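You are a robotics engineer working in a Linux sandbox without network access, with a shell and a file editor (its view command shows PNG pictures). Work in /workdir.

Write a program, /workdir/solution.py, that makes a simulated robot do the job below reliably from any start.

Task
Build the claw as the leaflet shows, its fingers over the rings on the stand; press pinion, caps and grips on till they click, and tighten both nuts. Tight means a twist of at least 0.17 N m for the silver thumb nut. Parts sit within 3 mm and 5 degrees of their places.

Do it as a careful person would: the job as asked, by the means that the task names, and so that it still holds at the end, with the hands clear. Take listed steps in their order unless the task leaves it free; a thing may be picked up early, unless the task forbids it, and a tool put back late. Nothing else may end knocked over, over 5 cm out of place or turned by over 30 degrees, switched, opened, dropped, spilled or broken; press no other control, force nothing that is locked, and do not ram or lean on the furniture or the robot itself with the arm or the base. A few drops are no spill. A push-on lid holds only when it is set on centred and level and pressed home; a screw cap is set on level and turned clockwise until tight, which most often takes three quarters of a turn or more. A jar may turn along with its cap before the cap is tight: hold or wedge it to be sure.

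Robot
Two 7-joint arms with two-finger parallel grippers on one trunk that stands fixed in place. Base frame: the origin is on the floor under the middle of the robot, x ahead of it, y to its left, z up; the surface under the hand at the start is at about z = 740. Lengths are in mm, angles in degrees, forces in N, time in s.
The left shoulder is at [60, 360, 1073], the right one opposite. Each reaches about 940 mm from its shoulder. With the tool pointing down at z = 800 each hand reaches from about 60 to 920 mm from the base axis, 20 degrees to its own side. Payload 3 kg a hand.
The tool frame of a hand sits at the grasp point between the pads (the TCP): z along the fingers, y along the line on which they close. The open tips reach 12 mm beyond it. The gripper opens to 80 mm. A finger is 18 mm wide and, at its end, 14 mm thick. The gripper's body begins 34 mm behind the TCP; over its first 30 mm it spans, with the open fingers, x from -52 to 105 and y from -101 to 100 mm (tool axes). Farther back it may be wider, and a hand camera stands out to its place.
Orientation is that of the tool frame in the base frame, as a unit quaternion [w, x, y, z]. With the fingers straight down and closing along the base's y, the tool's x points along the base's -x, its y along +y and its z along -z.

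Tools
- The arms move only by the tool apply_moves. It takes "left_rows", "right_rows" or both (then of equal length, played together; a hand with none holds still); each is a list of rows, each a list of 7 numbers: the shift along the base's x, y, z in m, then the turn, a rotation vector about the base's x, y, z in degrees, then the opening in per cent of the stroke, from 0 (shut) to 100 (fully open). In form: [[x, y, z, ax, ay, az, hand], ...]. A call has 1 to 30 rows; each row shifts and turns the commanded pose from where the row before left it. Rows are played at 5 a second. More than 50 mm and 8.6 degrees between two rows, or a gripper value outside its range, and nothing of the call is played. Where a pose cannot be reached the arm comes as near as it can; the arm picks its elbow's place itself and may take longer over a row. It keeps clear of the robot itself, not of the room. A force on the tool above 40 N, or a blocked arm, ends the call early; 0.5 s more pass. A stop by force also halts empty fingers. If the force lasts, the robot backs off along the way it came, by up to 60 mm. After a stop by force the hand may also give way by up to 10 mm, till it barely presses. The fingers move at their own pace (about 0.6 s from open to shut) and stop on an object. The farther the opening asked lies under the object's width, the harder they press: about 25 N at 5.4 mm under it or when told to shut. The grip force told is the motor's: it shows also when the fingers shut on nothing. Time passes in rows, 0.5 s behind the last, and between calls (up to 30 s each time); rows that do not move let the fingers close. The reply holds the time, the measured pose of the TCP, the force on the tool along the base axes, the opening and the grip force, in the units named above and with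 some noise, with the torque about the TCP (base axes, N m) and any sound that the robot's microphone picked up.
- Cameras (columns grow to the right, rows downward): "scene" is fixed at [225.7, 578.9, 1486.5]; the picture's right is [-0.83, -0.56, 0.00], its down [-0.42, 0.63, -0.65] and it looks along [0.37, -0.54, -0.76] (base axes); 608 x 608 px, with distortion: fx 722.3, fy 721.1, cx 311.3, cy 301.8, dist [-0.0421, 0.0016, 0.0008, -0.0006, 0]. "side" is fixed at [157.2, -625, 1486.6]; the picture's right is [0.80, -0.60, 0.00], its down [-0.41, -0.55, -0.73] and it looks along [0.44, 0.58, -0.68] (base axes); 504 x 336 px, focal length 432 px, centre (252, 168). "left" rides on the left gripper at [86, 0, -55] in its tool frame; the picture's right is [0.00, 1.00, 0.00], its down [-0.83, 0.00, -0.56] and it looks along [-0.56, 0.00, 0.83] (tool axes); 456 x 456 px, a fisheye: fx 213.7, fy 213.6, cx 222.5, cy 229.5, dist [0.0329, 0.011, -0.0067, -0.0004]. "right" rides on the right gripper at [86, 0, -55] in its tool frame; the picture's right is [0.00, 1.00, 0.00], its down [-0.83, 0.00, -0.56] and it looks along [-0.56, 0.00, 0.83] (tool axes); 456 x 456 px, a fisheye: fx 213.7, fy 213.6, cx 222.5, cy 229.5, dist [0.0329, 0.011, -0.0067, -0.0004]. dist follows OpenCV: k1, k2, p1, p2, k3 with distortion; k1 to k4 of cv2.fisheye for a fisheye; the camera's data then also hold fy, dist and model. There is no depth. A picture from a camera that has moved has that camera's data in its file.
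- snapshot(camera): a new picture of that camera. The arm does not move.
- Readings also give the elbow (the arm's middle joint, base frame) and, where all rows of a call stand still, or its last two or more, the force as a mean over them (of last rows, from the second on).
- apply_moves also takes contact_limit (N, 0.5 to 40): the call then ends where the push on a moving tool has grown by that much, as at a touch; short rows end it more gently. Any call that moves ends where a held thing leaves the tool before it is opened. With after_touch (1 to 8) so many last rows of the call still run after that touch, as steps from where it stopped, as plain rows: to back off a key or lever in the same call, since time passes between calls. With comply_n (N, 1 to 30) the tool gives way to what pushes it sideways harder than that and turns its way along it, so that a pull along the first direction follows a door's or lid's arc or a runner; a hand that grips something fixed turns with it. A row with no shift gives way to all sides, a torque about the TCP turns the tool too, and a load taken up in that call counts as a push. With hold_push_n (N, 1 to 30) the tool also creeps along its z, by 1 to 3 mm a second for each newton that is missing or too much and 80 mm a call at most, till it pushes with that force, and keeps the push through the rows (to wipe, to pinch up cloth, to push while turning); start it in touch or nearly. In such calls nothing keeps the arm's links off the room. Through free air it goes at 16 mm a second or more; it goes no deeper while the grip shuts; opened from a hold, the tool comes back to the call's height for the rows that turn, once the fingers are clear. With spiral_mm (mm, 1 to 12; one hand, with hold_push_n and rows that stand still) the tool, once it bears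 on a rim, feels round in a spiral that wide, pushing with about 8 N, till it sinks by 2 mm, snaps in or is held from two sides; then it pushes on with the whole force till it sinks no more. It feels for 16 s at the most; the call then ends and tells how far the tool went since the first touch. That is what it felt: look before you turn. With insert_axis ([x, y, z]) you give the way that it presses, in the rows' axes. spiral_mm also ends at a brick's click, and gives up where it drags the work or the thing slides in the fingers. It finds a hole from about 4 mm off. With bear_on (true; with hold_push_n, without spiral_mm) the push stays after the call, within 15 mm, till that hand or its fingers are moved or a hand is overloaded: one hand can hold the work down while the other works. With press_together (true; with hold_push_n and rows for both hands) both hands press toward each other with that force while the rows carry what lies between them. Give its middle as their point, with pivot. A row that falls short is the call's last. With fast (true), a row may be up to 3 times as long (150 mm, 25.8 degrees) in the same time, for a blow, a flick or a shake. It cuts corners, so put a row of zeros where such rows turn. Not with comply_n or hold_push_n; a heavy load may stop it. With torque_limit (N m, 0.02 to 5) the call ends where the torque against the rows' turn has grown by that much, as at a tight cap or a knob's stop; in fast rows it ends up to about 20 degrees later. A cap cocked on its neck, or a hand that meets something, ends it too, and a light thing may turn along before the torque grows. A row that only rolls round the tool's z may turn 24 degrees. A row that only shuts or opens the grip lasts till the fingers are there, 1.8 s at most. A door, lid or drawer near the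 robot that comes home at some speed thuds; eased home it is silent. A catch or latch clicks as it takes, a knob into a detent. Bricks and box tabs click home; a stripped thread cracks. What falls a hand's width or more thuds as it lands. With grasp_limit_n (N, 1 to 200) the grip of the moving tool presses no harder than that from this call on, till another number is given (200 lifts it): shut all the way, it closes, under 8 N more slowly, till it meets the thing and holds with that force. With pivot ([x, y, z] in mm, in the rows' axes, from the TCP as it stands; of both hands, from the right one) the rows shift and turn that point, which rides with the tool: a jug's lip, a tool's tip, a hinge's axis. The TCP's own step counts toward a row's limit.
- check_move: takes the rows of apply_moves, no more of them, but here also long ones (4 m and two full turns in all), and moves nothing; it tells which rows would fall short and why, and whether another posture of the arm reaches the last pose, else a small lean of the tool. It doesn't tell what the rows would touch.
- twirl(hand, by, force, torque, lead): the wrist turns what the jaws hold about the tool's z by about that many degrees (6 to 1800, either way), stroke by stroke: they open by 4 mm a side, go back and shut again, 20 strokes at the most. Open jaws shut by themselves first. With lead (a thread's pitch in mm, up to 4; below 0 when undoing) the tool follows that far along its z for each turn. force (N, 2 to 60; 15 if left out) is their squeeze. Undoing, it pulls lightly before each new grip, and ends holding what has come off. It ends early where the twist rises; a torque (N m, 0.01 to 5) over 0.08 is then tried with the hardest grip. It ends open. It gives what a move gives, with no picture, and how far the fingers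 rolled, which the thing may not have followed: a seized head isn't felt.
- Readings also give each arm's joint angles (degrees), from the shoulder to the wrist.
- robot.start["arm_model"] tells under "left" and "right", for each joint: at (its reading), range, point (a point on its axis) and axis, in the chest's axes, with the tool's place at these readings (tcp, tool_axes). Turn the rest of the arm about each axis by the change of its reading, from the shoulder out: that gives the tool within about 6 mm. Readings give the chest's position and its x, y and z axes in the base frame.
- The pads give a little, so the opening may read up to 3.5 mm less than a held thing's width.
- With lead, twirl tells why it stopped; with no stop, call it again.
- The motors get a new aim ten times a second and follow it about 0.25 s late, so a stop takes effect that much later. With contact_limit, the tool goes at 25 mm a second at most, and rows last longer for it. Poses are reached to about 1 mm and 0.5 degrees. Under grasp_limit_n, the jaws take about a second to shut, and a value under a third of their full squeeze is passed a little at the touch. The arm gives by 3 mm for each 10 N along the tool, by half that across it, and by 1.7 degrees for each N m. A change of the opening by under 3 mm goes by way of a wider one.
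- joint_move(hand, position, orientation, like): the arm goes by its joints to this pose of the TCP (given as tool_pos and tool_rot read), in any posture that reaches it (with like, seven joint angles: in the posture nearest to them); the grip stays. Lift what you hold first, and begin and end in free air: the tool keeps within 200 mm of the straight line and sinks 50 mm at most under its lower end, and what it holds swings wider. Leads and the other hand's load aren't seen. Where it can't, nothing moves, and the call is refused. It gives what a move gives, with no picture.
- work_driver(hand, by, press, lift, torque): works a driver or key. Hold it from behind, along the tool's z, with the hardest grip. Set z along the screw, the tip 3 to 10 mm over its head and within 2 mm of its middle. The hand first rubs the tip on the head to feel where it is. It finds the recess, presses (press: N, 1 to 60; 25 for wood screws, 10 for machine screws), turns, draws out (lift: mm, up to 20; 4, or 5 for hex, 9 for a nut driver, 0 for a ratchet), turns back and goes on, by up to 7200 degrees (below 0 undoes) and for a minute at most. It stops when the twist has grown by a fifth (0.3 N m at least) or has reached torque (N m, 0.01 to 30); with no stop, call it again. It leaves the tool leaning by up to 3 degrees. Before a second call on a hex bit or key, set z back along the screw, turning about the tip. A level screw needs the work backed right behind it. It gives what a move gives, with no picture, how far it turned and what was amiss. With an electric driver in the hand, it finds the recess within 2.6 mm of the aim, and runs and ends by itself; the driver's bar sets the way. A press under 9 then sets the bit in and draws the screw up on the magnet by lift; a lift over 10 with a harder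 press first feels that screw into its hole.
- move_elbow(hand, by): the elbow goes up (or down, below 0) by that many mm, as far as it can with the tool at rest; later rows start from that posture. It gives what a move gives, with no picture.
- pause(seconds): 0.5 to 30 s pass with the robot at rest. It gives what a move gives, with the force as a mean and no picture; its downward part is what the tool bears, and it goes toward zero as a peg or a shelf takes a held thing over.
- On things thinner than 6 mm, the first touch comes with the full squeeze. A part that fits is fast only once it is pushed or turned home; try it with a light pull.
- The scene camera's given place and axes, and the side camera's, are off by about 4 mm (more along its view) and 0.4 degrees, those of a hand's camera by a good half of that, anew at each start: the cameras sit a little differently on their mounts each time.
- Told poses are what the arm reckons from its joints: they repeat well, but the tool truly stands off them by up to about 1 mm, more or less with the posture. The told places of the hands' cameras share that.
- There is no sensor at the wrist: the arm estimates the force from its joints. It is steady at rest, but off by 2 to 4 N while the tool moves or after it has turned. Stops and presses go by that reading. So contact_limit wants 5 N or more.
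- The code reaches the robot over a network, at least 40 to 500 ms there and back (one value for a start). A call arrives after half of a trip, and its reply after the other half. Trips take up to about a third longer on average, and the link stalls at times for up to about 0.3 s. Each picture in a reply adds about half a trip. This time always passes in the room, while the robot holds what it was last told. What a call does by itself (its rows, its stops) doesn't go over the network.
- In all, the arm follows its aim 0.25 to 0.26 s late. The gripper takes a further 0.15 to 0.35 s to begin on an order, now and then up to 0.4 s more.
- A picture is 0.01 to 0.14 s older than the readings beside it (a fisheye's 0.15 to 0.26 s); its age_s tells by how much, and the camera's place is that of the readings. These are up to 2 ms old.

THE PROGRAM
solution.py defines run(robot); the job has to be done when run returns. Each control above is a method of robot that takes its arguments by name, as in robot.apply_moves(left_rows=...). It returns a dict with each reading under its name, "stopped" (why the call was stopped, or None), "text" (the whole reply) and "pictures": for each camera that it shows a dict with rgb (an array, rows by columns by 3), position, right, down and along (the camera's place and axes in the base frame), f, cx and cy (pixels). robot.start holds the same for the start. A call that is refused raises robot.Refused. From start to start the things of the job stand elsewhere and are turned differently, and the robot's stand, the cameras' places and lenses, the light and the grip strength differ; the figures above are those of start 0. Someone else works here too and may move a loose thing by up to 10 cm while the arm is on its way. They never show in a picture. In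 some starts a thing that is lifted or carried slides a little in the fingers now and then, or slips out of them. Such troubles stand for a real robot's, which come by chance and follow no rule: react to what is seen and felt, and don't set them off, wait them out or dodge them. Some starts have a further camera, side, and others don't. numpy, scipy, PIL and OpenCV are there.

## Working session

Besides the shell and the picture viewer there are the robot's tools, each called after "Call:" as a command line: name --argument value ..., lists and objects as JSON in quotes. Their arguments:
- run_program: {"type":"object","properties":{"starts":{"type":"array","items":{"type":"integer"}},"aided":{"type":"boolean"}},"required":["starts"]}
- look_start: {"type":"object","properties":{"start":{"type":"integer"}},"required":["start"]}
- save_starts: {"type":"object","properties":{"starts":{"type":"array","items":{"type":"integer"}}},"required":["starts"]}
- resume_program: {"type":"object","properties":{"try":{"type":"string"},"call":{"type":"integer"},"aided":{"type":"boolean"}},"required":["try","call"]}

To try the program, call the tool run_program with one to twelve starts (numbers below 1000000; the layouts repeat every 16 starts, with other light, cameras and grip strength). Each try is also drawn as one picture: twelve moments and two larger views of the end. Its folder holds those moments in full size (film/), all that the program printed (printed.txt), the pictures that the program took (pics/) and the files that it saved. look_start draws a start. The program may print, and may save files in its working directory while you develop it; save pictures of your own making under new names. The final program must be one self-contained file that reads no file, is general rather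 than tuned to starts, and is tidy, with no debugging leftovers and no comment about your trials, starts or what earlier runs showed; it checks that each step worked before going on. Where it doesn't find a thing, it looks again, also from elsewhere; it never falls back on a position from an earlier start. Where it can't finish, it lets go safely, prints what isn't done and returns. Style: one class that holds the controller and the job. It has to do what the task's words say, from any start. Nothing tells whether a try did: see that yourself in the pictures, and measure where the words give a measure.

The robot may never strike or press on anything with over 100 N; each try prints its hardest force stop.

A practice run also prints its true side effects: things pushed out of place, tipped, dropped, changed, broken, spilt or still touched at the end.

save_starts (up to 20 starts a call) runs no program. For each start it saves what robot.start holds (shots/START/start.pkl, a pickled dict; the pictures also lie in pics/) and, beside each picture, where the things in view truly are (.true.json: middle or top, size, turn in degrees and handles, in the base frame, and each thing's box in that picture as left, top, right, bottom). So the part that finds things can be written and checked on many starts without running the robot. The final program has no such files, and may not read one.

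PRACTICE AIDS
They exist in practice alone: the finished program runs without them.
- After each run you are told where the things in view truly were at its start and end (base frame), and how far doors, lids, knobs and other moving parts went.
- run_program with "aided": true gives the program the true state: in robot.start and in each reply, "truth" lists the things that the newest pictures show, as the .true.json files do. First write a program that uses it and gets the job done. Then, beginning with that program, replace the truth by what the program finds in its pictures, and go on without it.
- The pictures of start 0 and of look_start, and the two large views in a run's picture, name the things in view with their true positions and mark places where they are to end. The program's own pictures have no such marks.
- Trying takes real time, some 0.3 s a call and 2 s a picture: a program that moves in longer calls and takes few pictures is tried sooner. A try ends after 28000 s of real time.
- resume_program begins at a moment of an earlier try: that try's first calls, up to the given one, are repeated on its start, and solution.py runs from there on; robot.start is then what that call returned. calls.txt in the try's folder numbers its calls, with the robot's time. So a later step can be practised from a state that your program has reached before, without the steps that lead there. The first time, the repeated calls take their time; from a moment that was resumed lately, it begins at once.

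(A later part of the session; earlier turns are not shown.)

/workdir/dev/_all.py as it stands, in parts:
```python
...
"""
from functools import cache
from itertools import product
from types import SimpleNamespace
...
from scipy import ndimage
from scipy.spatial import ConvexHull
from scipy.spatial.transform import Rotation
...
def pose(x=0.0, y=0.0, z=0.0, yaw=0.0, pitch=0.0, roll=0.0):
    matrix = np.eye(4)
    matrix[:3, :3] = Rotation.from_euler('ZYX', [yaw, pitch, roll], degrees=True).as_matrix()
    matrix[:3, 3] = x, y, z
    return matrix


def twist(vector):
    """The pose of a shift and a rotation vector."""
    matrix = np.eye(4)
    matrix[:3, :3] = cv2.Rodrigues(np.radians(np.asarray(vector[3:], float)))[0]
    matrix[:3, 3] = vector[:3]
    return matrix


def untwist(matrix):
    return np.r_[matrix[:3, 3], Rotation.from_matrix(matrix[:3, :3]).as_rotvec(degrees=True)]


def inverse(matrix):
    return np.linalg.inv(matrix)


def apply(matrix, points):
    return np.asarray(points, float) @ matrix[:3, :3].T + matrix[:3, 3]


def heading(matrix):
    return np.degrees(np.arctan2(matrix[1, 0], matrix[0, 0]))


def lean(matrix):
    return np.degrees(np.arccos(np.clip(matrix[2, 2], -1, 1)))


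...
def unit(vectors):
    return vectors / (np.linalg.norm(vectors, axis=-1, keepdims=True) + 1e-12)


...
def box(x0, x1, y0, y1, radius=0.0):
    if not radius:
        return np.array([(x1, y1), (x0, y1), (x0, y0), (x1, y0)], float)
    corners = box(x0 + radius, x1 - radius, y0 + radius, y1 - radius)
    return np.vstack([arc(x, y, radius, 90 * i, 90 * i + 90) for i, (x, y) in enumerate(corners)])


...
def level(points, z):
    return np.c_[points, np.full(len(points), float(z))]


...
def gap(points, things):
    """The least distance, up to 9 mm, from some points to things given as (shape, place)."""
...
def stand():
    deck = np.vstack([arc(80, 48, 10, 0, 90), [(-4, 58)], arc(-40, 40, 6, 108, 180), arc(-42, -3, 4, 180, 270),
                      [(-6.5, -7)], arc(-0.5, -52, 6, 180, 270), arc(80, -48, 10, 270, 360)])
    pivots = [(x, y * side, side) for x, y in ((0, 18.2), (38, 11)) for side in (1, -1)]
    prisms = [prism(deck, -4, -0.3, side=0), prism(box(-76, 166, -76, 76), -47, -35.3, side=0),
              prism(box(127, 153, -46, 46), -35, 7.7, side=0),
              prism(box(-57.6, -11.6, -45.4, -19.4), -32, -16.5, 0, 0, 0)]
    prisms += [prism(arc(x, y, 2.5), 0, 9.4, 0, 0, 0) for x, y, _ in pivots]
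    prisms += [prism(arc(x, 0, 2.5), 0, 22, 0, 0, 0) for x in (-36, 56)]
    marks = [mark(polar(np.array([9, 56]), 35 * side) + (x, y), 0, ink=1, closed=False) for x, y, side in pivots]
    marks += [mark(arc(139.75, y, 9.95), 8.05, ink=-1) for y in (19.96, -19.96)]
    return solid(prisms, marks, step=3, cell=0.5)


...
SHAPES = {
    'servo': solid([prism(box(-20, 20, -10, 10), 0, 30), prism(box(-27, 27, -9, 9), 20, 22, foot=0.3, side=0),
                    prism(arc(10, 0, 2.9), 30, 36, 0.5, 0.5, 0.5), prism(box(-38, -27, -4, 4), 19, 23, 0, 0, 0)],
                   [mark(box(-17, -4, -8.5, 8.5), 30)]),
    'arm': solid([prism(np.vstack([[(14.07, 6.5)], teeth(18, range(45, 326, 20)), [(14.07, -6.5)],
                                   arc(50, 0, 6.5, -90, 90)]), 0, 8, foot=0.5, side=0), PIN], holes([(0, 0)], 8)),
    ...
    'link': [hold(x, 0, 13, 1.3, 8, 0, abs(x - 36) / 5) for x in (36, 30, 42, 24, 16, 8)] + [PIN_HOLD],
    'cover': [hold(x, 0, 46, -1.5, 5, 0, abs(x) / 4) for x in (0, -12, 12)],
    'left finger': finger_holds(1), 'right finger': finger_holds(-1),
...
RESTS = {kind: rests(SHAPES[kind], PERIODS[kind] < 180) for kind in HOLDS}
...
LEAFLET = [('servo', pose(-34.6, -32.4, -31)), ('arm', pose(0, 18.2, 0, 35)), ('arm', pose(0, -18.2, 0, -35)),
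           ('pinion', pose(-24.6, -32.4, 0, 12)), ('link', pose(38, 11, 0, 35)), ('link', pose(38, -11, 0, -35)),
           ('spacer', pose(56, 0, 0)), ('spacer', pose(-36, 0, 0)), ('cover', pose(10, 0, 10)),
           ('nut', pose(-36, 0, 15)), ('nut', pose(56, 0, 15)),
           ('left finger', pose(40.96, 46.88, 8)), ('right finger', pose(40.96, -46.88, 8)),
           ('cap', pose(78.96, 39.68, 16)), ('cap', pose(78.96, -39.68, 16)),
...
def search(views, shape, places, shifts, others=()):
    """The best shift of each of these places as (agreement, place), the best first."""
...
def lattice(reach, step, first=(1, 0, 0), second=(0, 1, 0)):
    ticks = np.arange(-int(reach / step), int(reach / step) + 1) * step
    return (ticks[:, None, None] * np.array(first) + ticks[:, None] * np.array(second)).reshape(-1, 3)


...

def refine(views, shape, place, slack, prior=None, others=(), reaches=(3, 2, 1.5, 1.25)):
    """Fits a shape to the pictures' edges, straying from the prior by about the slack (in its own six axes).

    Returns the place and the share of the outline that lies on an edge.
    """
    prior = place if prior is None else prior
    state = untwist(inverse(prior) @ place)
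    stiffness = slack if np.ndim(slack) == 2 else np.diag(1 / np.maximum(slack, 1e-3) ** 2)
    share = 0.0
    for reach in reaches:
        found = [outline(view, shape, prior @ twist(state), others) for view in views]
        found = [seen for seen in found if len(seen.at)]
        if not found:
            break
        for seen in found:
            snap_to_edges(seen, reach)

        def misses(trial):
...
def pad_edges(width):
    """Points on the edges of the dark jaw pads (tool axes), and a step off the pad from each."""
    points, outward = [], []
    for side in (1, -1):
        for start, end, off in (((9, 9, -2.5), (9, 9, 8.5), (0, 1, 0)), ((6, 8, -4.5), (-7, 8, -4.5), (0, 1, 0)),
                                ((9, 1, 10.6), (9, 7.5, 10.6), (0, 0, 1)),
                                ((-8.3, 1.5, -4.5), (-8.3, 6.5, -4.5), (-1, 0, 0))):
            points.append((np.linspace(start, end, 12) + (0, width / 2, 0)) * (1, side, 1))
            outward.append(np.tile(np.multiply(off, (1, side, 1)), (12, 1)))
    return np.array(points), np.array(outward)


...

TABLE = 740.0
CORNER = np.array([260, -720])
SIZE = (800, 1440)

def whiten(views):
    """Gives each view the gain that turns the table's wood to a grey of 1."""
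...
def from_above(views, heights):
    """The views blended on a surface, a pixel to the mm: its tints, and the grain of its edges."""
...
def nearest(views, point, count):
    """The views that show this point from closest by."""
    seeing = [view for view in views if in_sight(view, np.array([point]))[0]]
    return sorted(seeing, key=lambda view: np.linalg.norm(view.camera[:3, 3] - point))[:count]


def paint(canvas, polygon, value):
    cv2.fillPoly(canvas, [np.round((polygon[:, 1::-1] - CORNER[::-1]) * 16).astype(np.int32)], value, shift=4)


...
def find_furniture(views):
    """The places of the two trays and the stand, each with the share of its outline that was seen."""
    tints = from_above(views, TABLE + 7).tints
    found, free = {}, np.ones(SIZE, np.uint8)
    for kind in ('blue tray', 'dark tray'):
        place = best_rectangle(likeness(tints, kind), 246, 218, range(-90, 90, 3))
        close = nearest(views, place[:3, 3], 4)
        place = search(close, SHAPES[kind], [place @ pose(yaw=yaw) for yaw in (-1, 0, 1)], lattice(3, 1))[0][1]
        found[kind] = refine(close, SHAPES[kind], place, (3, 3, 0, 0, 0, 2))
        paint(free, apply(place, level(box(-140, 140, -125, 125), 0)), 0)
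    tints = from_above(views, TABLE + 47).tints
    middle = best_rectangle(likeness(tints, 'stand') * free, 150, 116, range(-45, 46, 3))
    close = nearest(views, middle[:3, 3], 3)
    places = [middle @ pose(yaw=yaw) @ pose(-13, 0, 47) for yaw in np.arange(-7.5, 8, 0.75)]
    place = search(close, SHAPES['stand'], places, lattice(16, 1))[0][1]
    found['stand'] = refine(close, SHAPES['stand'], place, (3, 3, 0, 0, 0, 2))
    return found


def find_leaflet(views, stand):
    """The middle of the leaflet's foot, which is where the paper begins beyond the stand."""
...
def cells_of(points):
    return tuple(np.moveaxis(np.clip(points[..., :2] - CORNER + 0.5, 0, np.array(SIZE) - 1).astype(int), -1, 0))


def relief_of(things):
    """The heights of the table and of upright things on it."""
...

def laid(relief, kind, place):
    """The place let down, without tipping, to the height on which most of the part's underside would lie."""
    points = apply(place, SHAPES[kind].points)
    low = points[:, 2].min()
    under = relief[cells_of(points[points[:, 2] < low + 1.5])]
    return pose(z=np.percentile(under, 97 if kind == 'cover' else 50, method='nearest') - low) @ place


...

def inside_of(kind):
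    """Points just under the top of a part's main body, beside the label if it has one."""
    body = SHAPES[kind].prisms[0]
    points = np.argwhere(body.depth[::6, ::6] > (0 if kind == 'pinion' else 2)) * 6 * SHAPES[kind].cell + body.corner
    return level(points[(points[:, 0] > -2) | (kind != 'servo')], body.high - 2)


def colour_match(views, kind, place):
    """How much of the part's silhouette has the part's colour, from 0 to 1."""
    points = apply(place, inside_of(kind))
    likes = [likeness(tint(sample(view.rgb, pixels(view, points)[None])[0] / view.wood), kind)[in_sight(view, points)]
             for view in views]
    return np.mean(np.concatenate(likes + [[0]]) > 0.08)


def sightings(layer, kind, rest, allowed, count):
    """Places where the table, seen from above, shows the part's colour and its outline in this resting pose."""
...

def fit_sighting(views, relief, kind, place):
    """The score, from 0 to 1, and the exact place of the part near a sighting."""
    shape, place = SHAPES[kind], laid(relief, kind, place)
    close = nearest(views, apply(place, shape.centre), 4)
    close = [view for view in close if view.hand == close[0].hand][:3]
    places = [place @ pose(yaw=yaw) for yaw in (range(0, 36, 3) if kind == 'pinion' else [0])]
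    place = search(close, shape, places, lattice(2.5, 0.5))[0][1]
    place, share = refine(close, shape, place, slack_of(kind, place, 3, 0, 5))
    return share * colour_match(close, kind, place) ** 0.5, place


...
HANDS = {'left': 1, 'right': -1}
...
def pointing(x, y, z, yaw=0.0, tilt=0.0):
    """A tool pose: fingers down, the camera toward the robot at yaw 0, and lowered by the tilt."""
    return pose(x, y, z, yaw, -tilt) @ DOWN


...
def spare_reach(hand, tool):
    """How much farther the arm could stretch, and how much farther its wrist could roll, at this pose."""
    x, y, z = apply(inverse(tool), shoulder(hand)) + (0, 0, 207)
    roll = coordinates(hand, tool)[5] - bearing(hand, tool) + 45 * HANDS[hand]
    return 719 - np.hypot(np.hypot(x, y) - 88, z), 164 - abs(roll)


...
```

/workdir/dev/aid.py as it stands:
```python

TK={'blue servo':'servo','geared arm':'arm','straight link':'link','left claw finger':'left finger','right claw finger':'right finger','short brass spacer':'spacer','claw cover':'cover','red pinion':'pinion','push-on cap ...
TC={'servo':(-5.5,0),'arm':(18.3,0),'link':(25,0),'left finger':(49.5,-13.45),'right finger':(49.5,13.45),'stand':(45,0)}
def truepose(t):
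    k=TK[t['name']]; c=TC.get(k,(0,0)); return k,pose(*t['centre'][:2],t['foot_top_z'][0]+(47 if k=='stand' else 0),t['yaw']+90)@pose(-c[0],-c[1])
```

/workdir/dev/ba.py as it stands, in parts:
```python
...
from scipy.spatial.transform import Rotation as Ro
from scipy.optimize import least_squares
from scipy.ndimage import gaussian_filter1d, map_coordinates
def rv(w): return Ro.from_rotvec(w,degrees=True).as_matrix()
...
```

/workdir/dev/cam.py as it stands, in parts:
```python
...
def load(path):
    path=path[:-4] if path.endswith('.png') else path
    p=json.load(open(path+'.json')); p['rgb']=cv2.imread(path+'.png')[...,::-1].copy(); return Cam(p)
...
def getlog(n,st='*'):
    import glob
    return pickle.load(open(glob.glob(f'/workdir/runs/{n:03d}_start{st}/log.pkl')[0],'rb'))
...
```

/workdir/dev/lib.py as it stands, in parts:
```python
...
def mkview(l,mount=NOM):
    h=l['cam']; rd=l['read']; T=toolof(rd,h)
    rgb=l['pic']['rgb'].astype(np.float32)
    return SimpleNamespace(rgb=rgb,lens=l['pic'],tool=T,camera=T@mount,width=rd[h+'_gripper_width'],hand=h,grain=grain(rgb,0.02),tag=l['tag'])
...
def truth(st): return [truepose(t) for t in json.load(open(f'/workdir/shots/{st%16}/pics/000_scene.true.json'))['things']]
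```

View /workdir/start0/pics/000_scene.png

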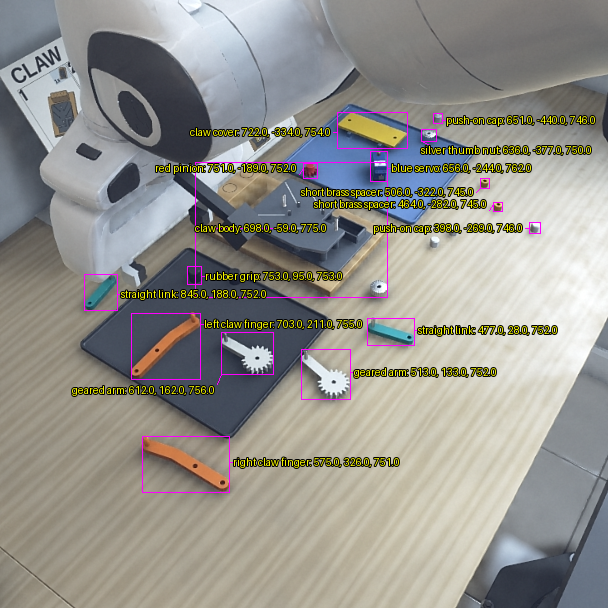

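View /workdir/runs/008_start1/film.png

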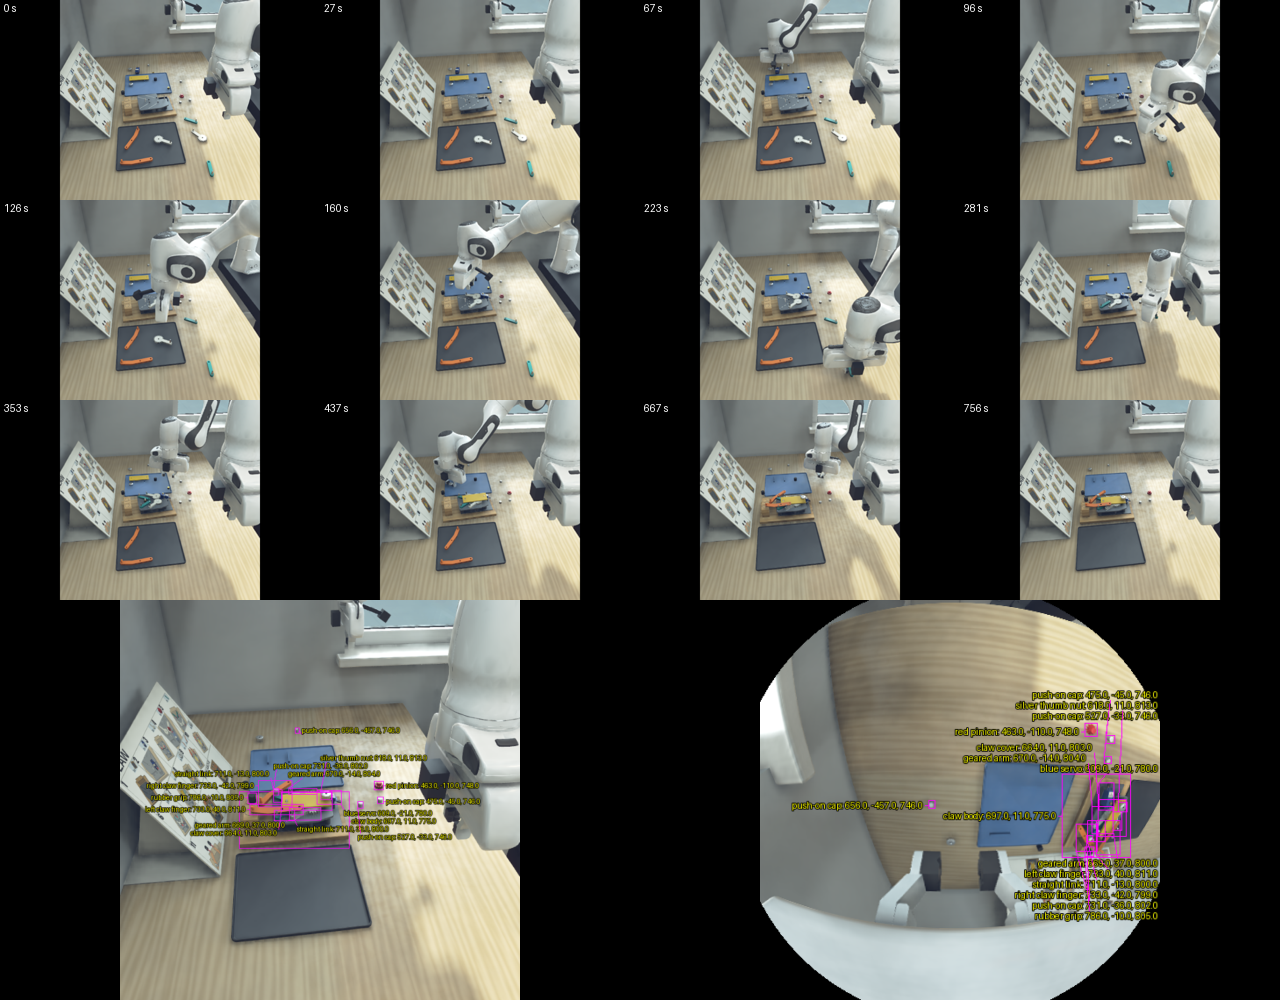

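```bash
cd /workdir && L=runs/008_start1/log.txt; awk '/===== servo/,/placed/' $L | cut -c1-170; awk '/===== nut/,/placed/' $L | grep -v '^left\|^right\|^chest' | cut -c1-330 | head -30; cd dev; cat > q.py <<'E'
from lib import *
for st in range(16):
    S=[p for k,p in truth(st) if k=='stand'][0]
    print(st,S[:2,3].round(0),round(heading(S)),[round(max(spare_reach(h,S@pointing(x,y,z))[0] for h in HANDS)) for x,y,z in((56,0,31),(79,40,31),(79,-40,31),(140,20,34),(140,-20,34))])
E
python q.py
```

```text
[26 50s] ===== servo right 0 0 0
[30 58s] seen [-1.37  0.2   0.14 -0.   -0.    0.15] 0.67
[36 67s] at grasp [ 0.01  0.46 -0.46  0.09  0.07 -0.08] [ 0.3 -0.1  0.8]
[37 69s] shut 19.2 31.3 [0.5 0.  0.8]
[39 71s] in hand [ 0.08 -0.1  -0.18 -0.16 -0.29  0.21] 0.64 w 19.2
[41 77s] in hand [-0.36 -0.07 -0.04 -0.13  0.07  0.57] 0.58
[41 77s] stand [ 0.78  0.01 -0.57  0.    0.    0.23] 0.65
[43 79s] over [ 0.04 -0.1  19.05 -0.04 -0.   -0.3 ] F [0. 0. 0.] w 19.2 False {}
[44 82s] touch [ 0.68  0.45 16.35 -0.04 -0.   -0.3 ] F [-3.9  4.3  0.3] w 19.2 True {'stopped in row 5 (right hand)': "the force on the tool changed by as much as was ask
[46 83s] open [ 0.68  0.45 16.35 -0.04 -0.   -0.3 ] F [-4.2  4.2  0.4] w 23.2 False {'left_mean force': [0.5, 0.55, 0.28], 'right_mean force': [-0.01, 0.53, 0.11]}
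[48 86s] placed [ 1.14 -0.67 -0.36 -0.    0.   -1.29] 0.33
[248 423s] ===== nut right 270 0 90
[252 429s] seen [ 0.17  0.48 -0.5   0.   -0.   -0.  ] 0.56
[257 437s] at grasp [ 0.07  0.13  0.4  -0.15  0.06 -0.29] [-0.3  0.7 -0.3]
[258 439s] shut 23.2 30.6 [-0.1  0.6  0. ]
[260 441s] in hand [0.02 0.04 0.01 0.09 0.03 0.  ] 0.4 w 23.2
[262 445s] in hand [-0.04  0.17  0.01  0.02 -0.04  0.  ] 0.44
[262 445s] stand [ 0.28 -0.13 -0.22 -0.    0.   -0.16] 0.57
[264 448s] over [ 0.04  0.09  8.8  -0.04  0.11 -0.38] F [0. 0. 0.] w 23.2 False {}
[265 450s] touch [ 0.03 -0.01  6.   -0.04  0.11 -0.38] F [ 0.9 -1.  -2.4] w 23.2 True {'stopped in row 3 (right hand)': "the force on the tool changed by as much as was asked; the commanded pose now lies on the row's line, as far along as the tool got"}
[267 512s] STOPPED the grip shut on nothing
[267 512s] twirl [ 0.22 -0.11  4.6  -0.49 -0.05 79.65] F [ 3.7 -4.5 -4.5] w 0.6 True {'left_mean force': [-1.22, 1.98, 0.21], 'right_mean force': [2.59, -2.3, -2.01], 'fingers rolled': 640.0, 'strokes': 5}
[267 512s] time: 512.1
[269 515s] STOPPED the jaws are shut, and hold nothing
[269 515s] twirl [ 0.22 -0.11  4.6  -0.49 -0.05 79.65] F [ 3.9 -4.3 -4.5] w 0.6 True {'left_mean force': [-1.19, 2.06, 0.14], 'right_mean force': [2.67, -2.29, -2.04]}
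[269 515s] time: 515.0
[271 518s] STOPPED the jaws are shut, and hold nothing
[271 518s] twirl [ 0.22 -0.11  4.6  -0.49 -0.05 79.65] F [ 3.7 -4.1 -4.4] w 0.6 True {'left_mean force': [-1.19, 2.15, 0.43], 'right_mean force': [2.57, -2.18, -2.05]}
[271 518s] time: 517.8
[273 520s] open [ 0.22 -0.11  4.7  -0.49 -0.05 79.65] F [ 3.5 -4.1 -4.2] w 29.6 False {'left_mean force': [-1.09, 1.98, 0.7], 'right_mean force': [2.36, -2.16, -1.85]}
[275 522s] placed [-0.23 -1.22 -0.13  0.    0.   -0.  ] 0.07
0 [653. -58.] -1 [90, 51, 85, 6, 21]
1 [643.  -6.] 4 [73, 72, 68, 10, 4]
2 [628.  40.] 0 [104, 100, 65, 37, 20]
3 [632. -50.] 4 [103, 66, 96, 18, 32]
4 [628. -67.] 1 [115, 77, 109, 31, 45]
5 [628.  40.] 0 [104, 100, 65, 37, 20]
6 [655.  34.] 2 [78, 76, 41, 12, -5]
7 [622.  21.] 0 [100, 98, 79, 34, 17]
8 [689.  58.] -2 [56, 48, 19, -16, -29]
9 [678. -10.] 0 [46, 34, 42, -29, -21]
10 [749.  34.] 0 [-8, -14, -40, -78, -93]
11 [688.   0.] 0 [32, 29, 29, -34, -34]
12 [677.  -4.] -2 [45, 35, 44, -29, -20]
13 [693.  24.] -1 [38, 33, 16, -31, -46]
14 [628.  90.] 0 [125, 118, 88, 55, 40]
15 [634.  53.] 3 [105, 103, 66, 40, 22]
```

```bash
cd /workdir && python - <<'E'
import re
def sub(f,a,b,n=1):
    s=open(f).read(); assert s.count(a)>=1,(f,a); open(f,'w').write(s.replace(a,b) if n==0 else s.replace(a,b,n))
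A,B,C,D,R=('src/'+x+'.py' for x in('a_geometry','b_kit','c_vision','d_table','e_robot'))
sub(A,"from functools import cache\n","from collections import Counter\nfrom functools import cache\n")
sub(A,"from scipy.spatial import ConvexHull","from scipy.optimize import least_squares\nfrom scipy.spatial import ConvexHull")
sub(A,"""    matrix = np.eye(4)
    matrix[:3, :3] = Rotation.from_euler('ZYX', [yaw, pitch, roll], degrees=True).as_matrix()
    matrix[:3, 3] = x, y, z
    return matrix
""","""    matrix = twist((x, y, z, 0, 0, yaw))
    return matrix @ twist((0, 0, 0, 0, pitch, 0)) @ twist((0, 0, 0, roll, 0, 0)) if pitch or roll else matrix
""")
sub(B,"-47, -35.3","-48, -35.3")
sub(B,"46, -1.5, 5","46, -0.8, 5")
sub(C,"""def refine(views, shape, place, slack, prior=None, others=(), reaches=(3, 2, 1.5, 1.25)):
    \"\"\"Fits a shape to the pictures' edges, straying from the prior by about the slack (in its own six axes).
""","""def refine(views, shape, place, slack, others=(), prior=None, frame=None):
    \"\"\"Fits a shape to the pictures' edges, straying from the prior by about the slack (in the frame's six axes).
""")
sub(C,"""    stiffness = slack if np.ndim(slack) == 2 else np.diag(1 / np.maximum(slack, 1e-3) ** 2)
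    share = 0.0
    for reach in reaches:""","""    local = np.eye(4) if frame is None else inverse(frame) @ prior
    strays = np.array([untwist(local @ twist(axis) @ inverse(local)) for axis in np.eye(6)]) / np.maximum(slack, 1e-3)
    stiffness, share = strays @ strays.T, 0.0
    for reach in (3, 2, 1.5, 1.25):""")
sub(C,"(0, width / 2, 0))","(0.3, width / 2, -1.5))")
open(C,'a').write('''
def tune_mount(views, mount, stand):
    """Corrects the mount till all views put the stand in one level place; returns the mount and that place."""
    seen = []
    for view in views:
        place = search([view], SHAPES['stand'], [stand], lattice(6, 0.5))[0][1]
        seen.append(inverse(view.camera) @ refine([view], SHAPES['stand'], place, (3, 3, 3, 1, 1, 3))[0])

    def misses(state):
        apart = [untwist(inverse(stand @ pose(*state[6:])) @ view.tool @ twist(state[:6]) @ mount @ local)
                 for view, local in zip(views, seen)]
        return np.append(np.divide(apart, (0.15, 0.15, 0.3, 0.1, 0.1, 0.1)), state[:6] / (0.3, 0.3, 0.01, 1, 1, 0.01))

    state = least_squares(misses, np.zeros(10)).x
    return twist(state[:6]) @ mount, stand @ pose(*state[6:])

''')
sub(D,"TABLE = 740.0\n","TABLE = 740.0\nDECK = TABLE + 48\n")
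sub(D,"from_above(views, TABLE + 47)","from_above(views, DECK)")
sub(D,"pose(-13, 0, 47)","pose(-13, 0, DECK - TABLE)")
s=open(D).read()
i=s.index("def laid("); j=s.index("def inside_of(")
s=s[:i]+'''def lyings(relief, kind, place):
    """The ways in which the part may lie here: flat on most of the ground under it, or over a step in it."""
    centre, points = apply(place, SHAPES[kind].centre), apply(place, SHAPES[kind].points)
    lifts, low = relief[cells_of(points)] - points[:, 2], points[:, 2].min()
    found = [pose(z=np.percentile(relief[cells_of(points[points[:, 2] < low + 1.5])], 50, method='nearest') - low) @ place]
    faces = ConvexHull(np.vstack([np.c_[(points - centre)[:, :2], lifts], (0, 0, lifts.min() - 50)])).equations
    faces = faces[faces[:, 2] > 0.75]
    for spot in ((0, 0), (3, 0), (-3, 0), (0, 3), (0, -3))[:5 * len(faces)]:
        x, y, z, offset = faces[((faces[:, :2] @ spot + faces[:, 3]) / faces[:, 2]).argmax()]
        tip = unit(np.array([-y, x, 0])) * np.degrees(np.arccos(min(z, 1)))
        lying = twist(np.r_[centre - (0, 0, offset / z), tip]) @ pose(*-centre) @ place
        if all(np.abs(untwist(inverse(other) @ lying)).max() > 1.5 for other in found):
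            found.append(lying)
    return found


'''+s[j:]
i=s.index("def fit_sighting(")
s=s[:i]+'''def fit_part(views, relief, kind, rest, reach):
    """Fits a part that lies within this reach of a resting pose. Its score runs from 0 to 1."""
    shape, fits = SHAPES[kind], []
    for tipped, place in enumerate(lyings(relief, kind, rest)):
        places = [place @ pose(yaw=yaw) for yaw in (range(-18, 18, 3) if kind == 'pinion' else [0])]
        start = search(views, shape, places, lattice(reach, 0.5))[0][1]
        slack = (3, 3, 1, 3, 3, 5) if lean(place @ inverse(rest)) > 1 else (3, 3, 0, 0, 0, 5)
        fitted, share = refine(views, shape, start, slack, frame=pose(*apply(start, shape.centre)))
        turned = pose(yaw=heading(fitted @ inverse(place))) @ rest
        fits.append(SimpleNamespace(kind=kind, place=fitted, tries=0,
                                    rest=pose(*apply(fitted, shape.centre) - apply(turned, shape.centre)) @ turned,
                                    score=share * colour_match(views, kind, fitted) ** 0.5 * (0.9 if tipped else 1)))
    return max(fits, key=lambda part: part.score)


def find_parts(views, relief, wanted, known, upright):
    """The wanted parts that the views show, beside the known ones; upright leaves out those that lie otherwise."""
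    layer = cache(lambda height: from_above(views, np.minimum(relief, TABLE + 4) + height))
    found, parts = [], []
    for kind, count in wanted.items():
        for rest in RESTS[kind][:1 if upright else None]:
            for place in sightings(layer, kind, rest, relief < TABLE + 12.3, count + 4):
                close = nearest(views, apply(place, SHAPES[kind].centre) + (0, 0, TABLE), 4)
                found.append(fit_part([view for view in close if view.hand == close[0].hand][:3], relief, kind, place, 2.5))
    for part in sorted(found, key=lambda part: -part.score * len(SHAPES[part.kind].points) ** 0.25):
        apart = gap(apply(part.place, inside_of(part.kind)), solids(known + parts)) > 0
        if apart and part.score > 0.15 and [other.kind for other in parts].count(part.kind) < wanted[part.kind]:
            parts.append(part)
    return parts


def solids(parts, frame=np.eye(4)):
    return [(SHAPES[part.kind], frame @ part.place) for part in parts]

'''
open(D,'w').write(s)
E
sed -i 's/(47 if k/(48 if k/' dev/lib.py dev/aid.py
cd dev; cat > t2.py <<'E'
from lib import *
M6=pickle.load(open('mm6.pkl','rb'))
N=Counter(k for k,_ in LEAFLET)
FF=pickle.load(open('ff.pkl','rb')) if os.path.exists('ff.pkl') else {}
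PP={}
for st in range(12):
    V=[mkview(l,pose(.3,0,-1.5)@M6[st,l['cam']]) for l in getlog(6,st)]; whiten(V)
    if st not in FF: F=find_furniture(V); FF[st]=F,find_leaflet(V,F['stand'][0]); pickle.dump(FF,open('ff.pkl','wb'))
    F,Lf=FF[st]; t=time.time()
    relief=relief_of([(SHAPES[k],F[k][0]) for k in F]); paint(relief,apply(Lf,level(box(0,400,-215,215),0)),990)
    P=find_parts(V,relief,N,[],True); PP[st]=P
    err=[(k,round(e,1)) for k,T in truth(st) if k!='stand' for e in [min([np.linalg.norm((T-p.place)[:3,3]) for p in P if p.kind==k]+[999])] if e>2.5]
    print(st,round(time.time()-t,1),len(P),'low',[(p.kind,round(p.score,2)) for p in P if p.score<.33],'err',err,'lean',[(p.kind,round(lean(p.place))) for p in P if lean(p.place)>1],flush=True)
pickle.dump(PP,open('pp.pkl','wb'))
E
rm ff.pkl; python t2.py 2>&1 | sed 's/np.float64//g'
```

```text
0 18.6 19 low [('pinion', (0.25))] err [] lean []
1 14.9 19 low [] err [] lean []
2 11.3 19 low [('pinion', (0.25))] err [] lean []
3 16.7 19 low [('pinion', (0.32))] err [] lean []
4 19.3 19 low [('pinion', (0.23))] err [] lean []
5 17.4 19 low [('pinion', (0.31))] err [('nut', (6.1))] lean [('nut', 18)]
6 17.4 19 low [('pinion', (0.27))] err [] lean []
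7 18.5 19 low [('pinion', (0.29))] err [] lean [('nut', 22)]
8 17.2 19 low [('pinion', (0.26))] err [] lean []
9 16.6 19 low [('pinion', (0.27))] err [('spacer', (2.6))] lean []
10 20.2 19 low [('grip', (0.29)), ('pinion', (0.2))] err [('servo', (2.7))] lean []
11 17.8 19 low [('pinion', (0.27))] err [] lean []
```

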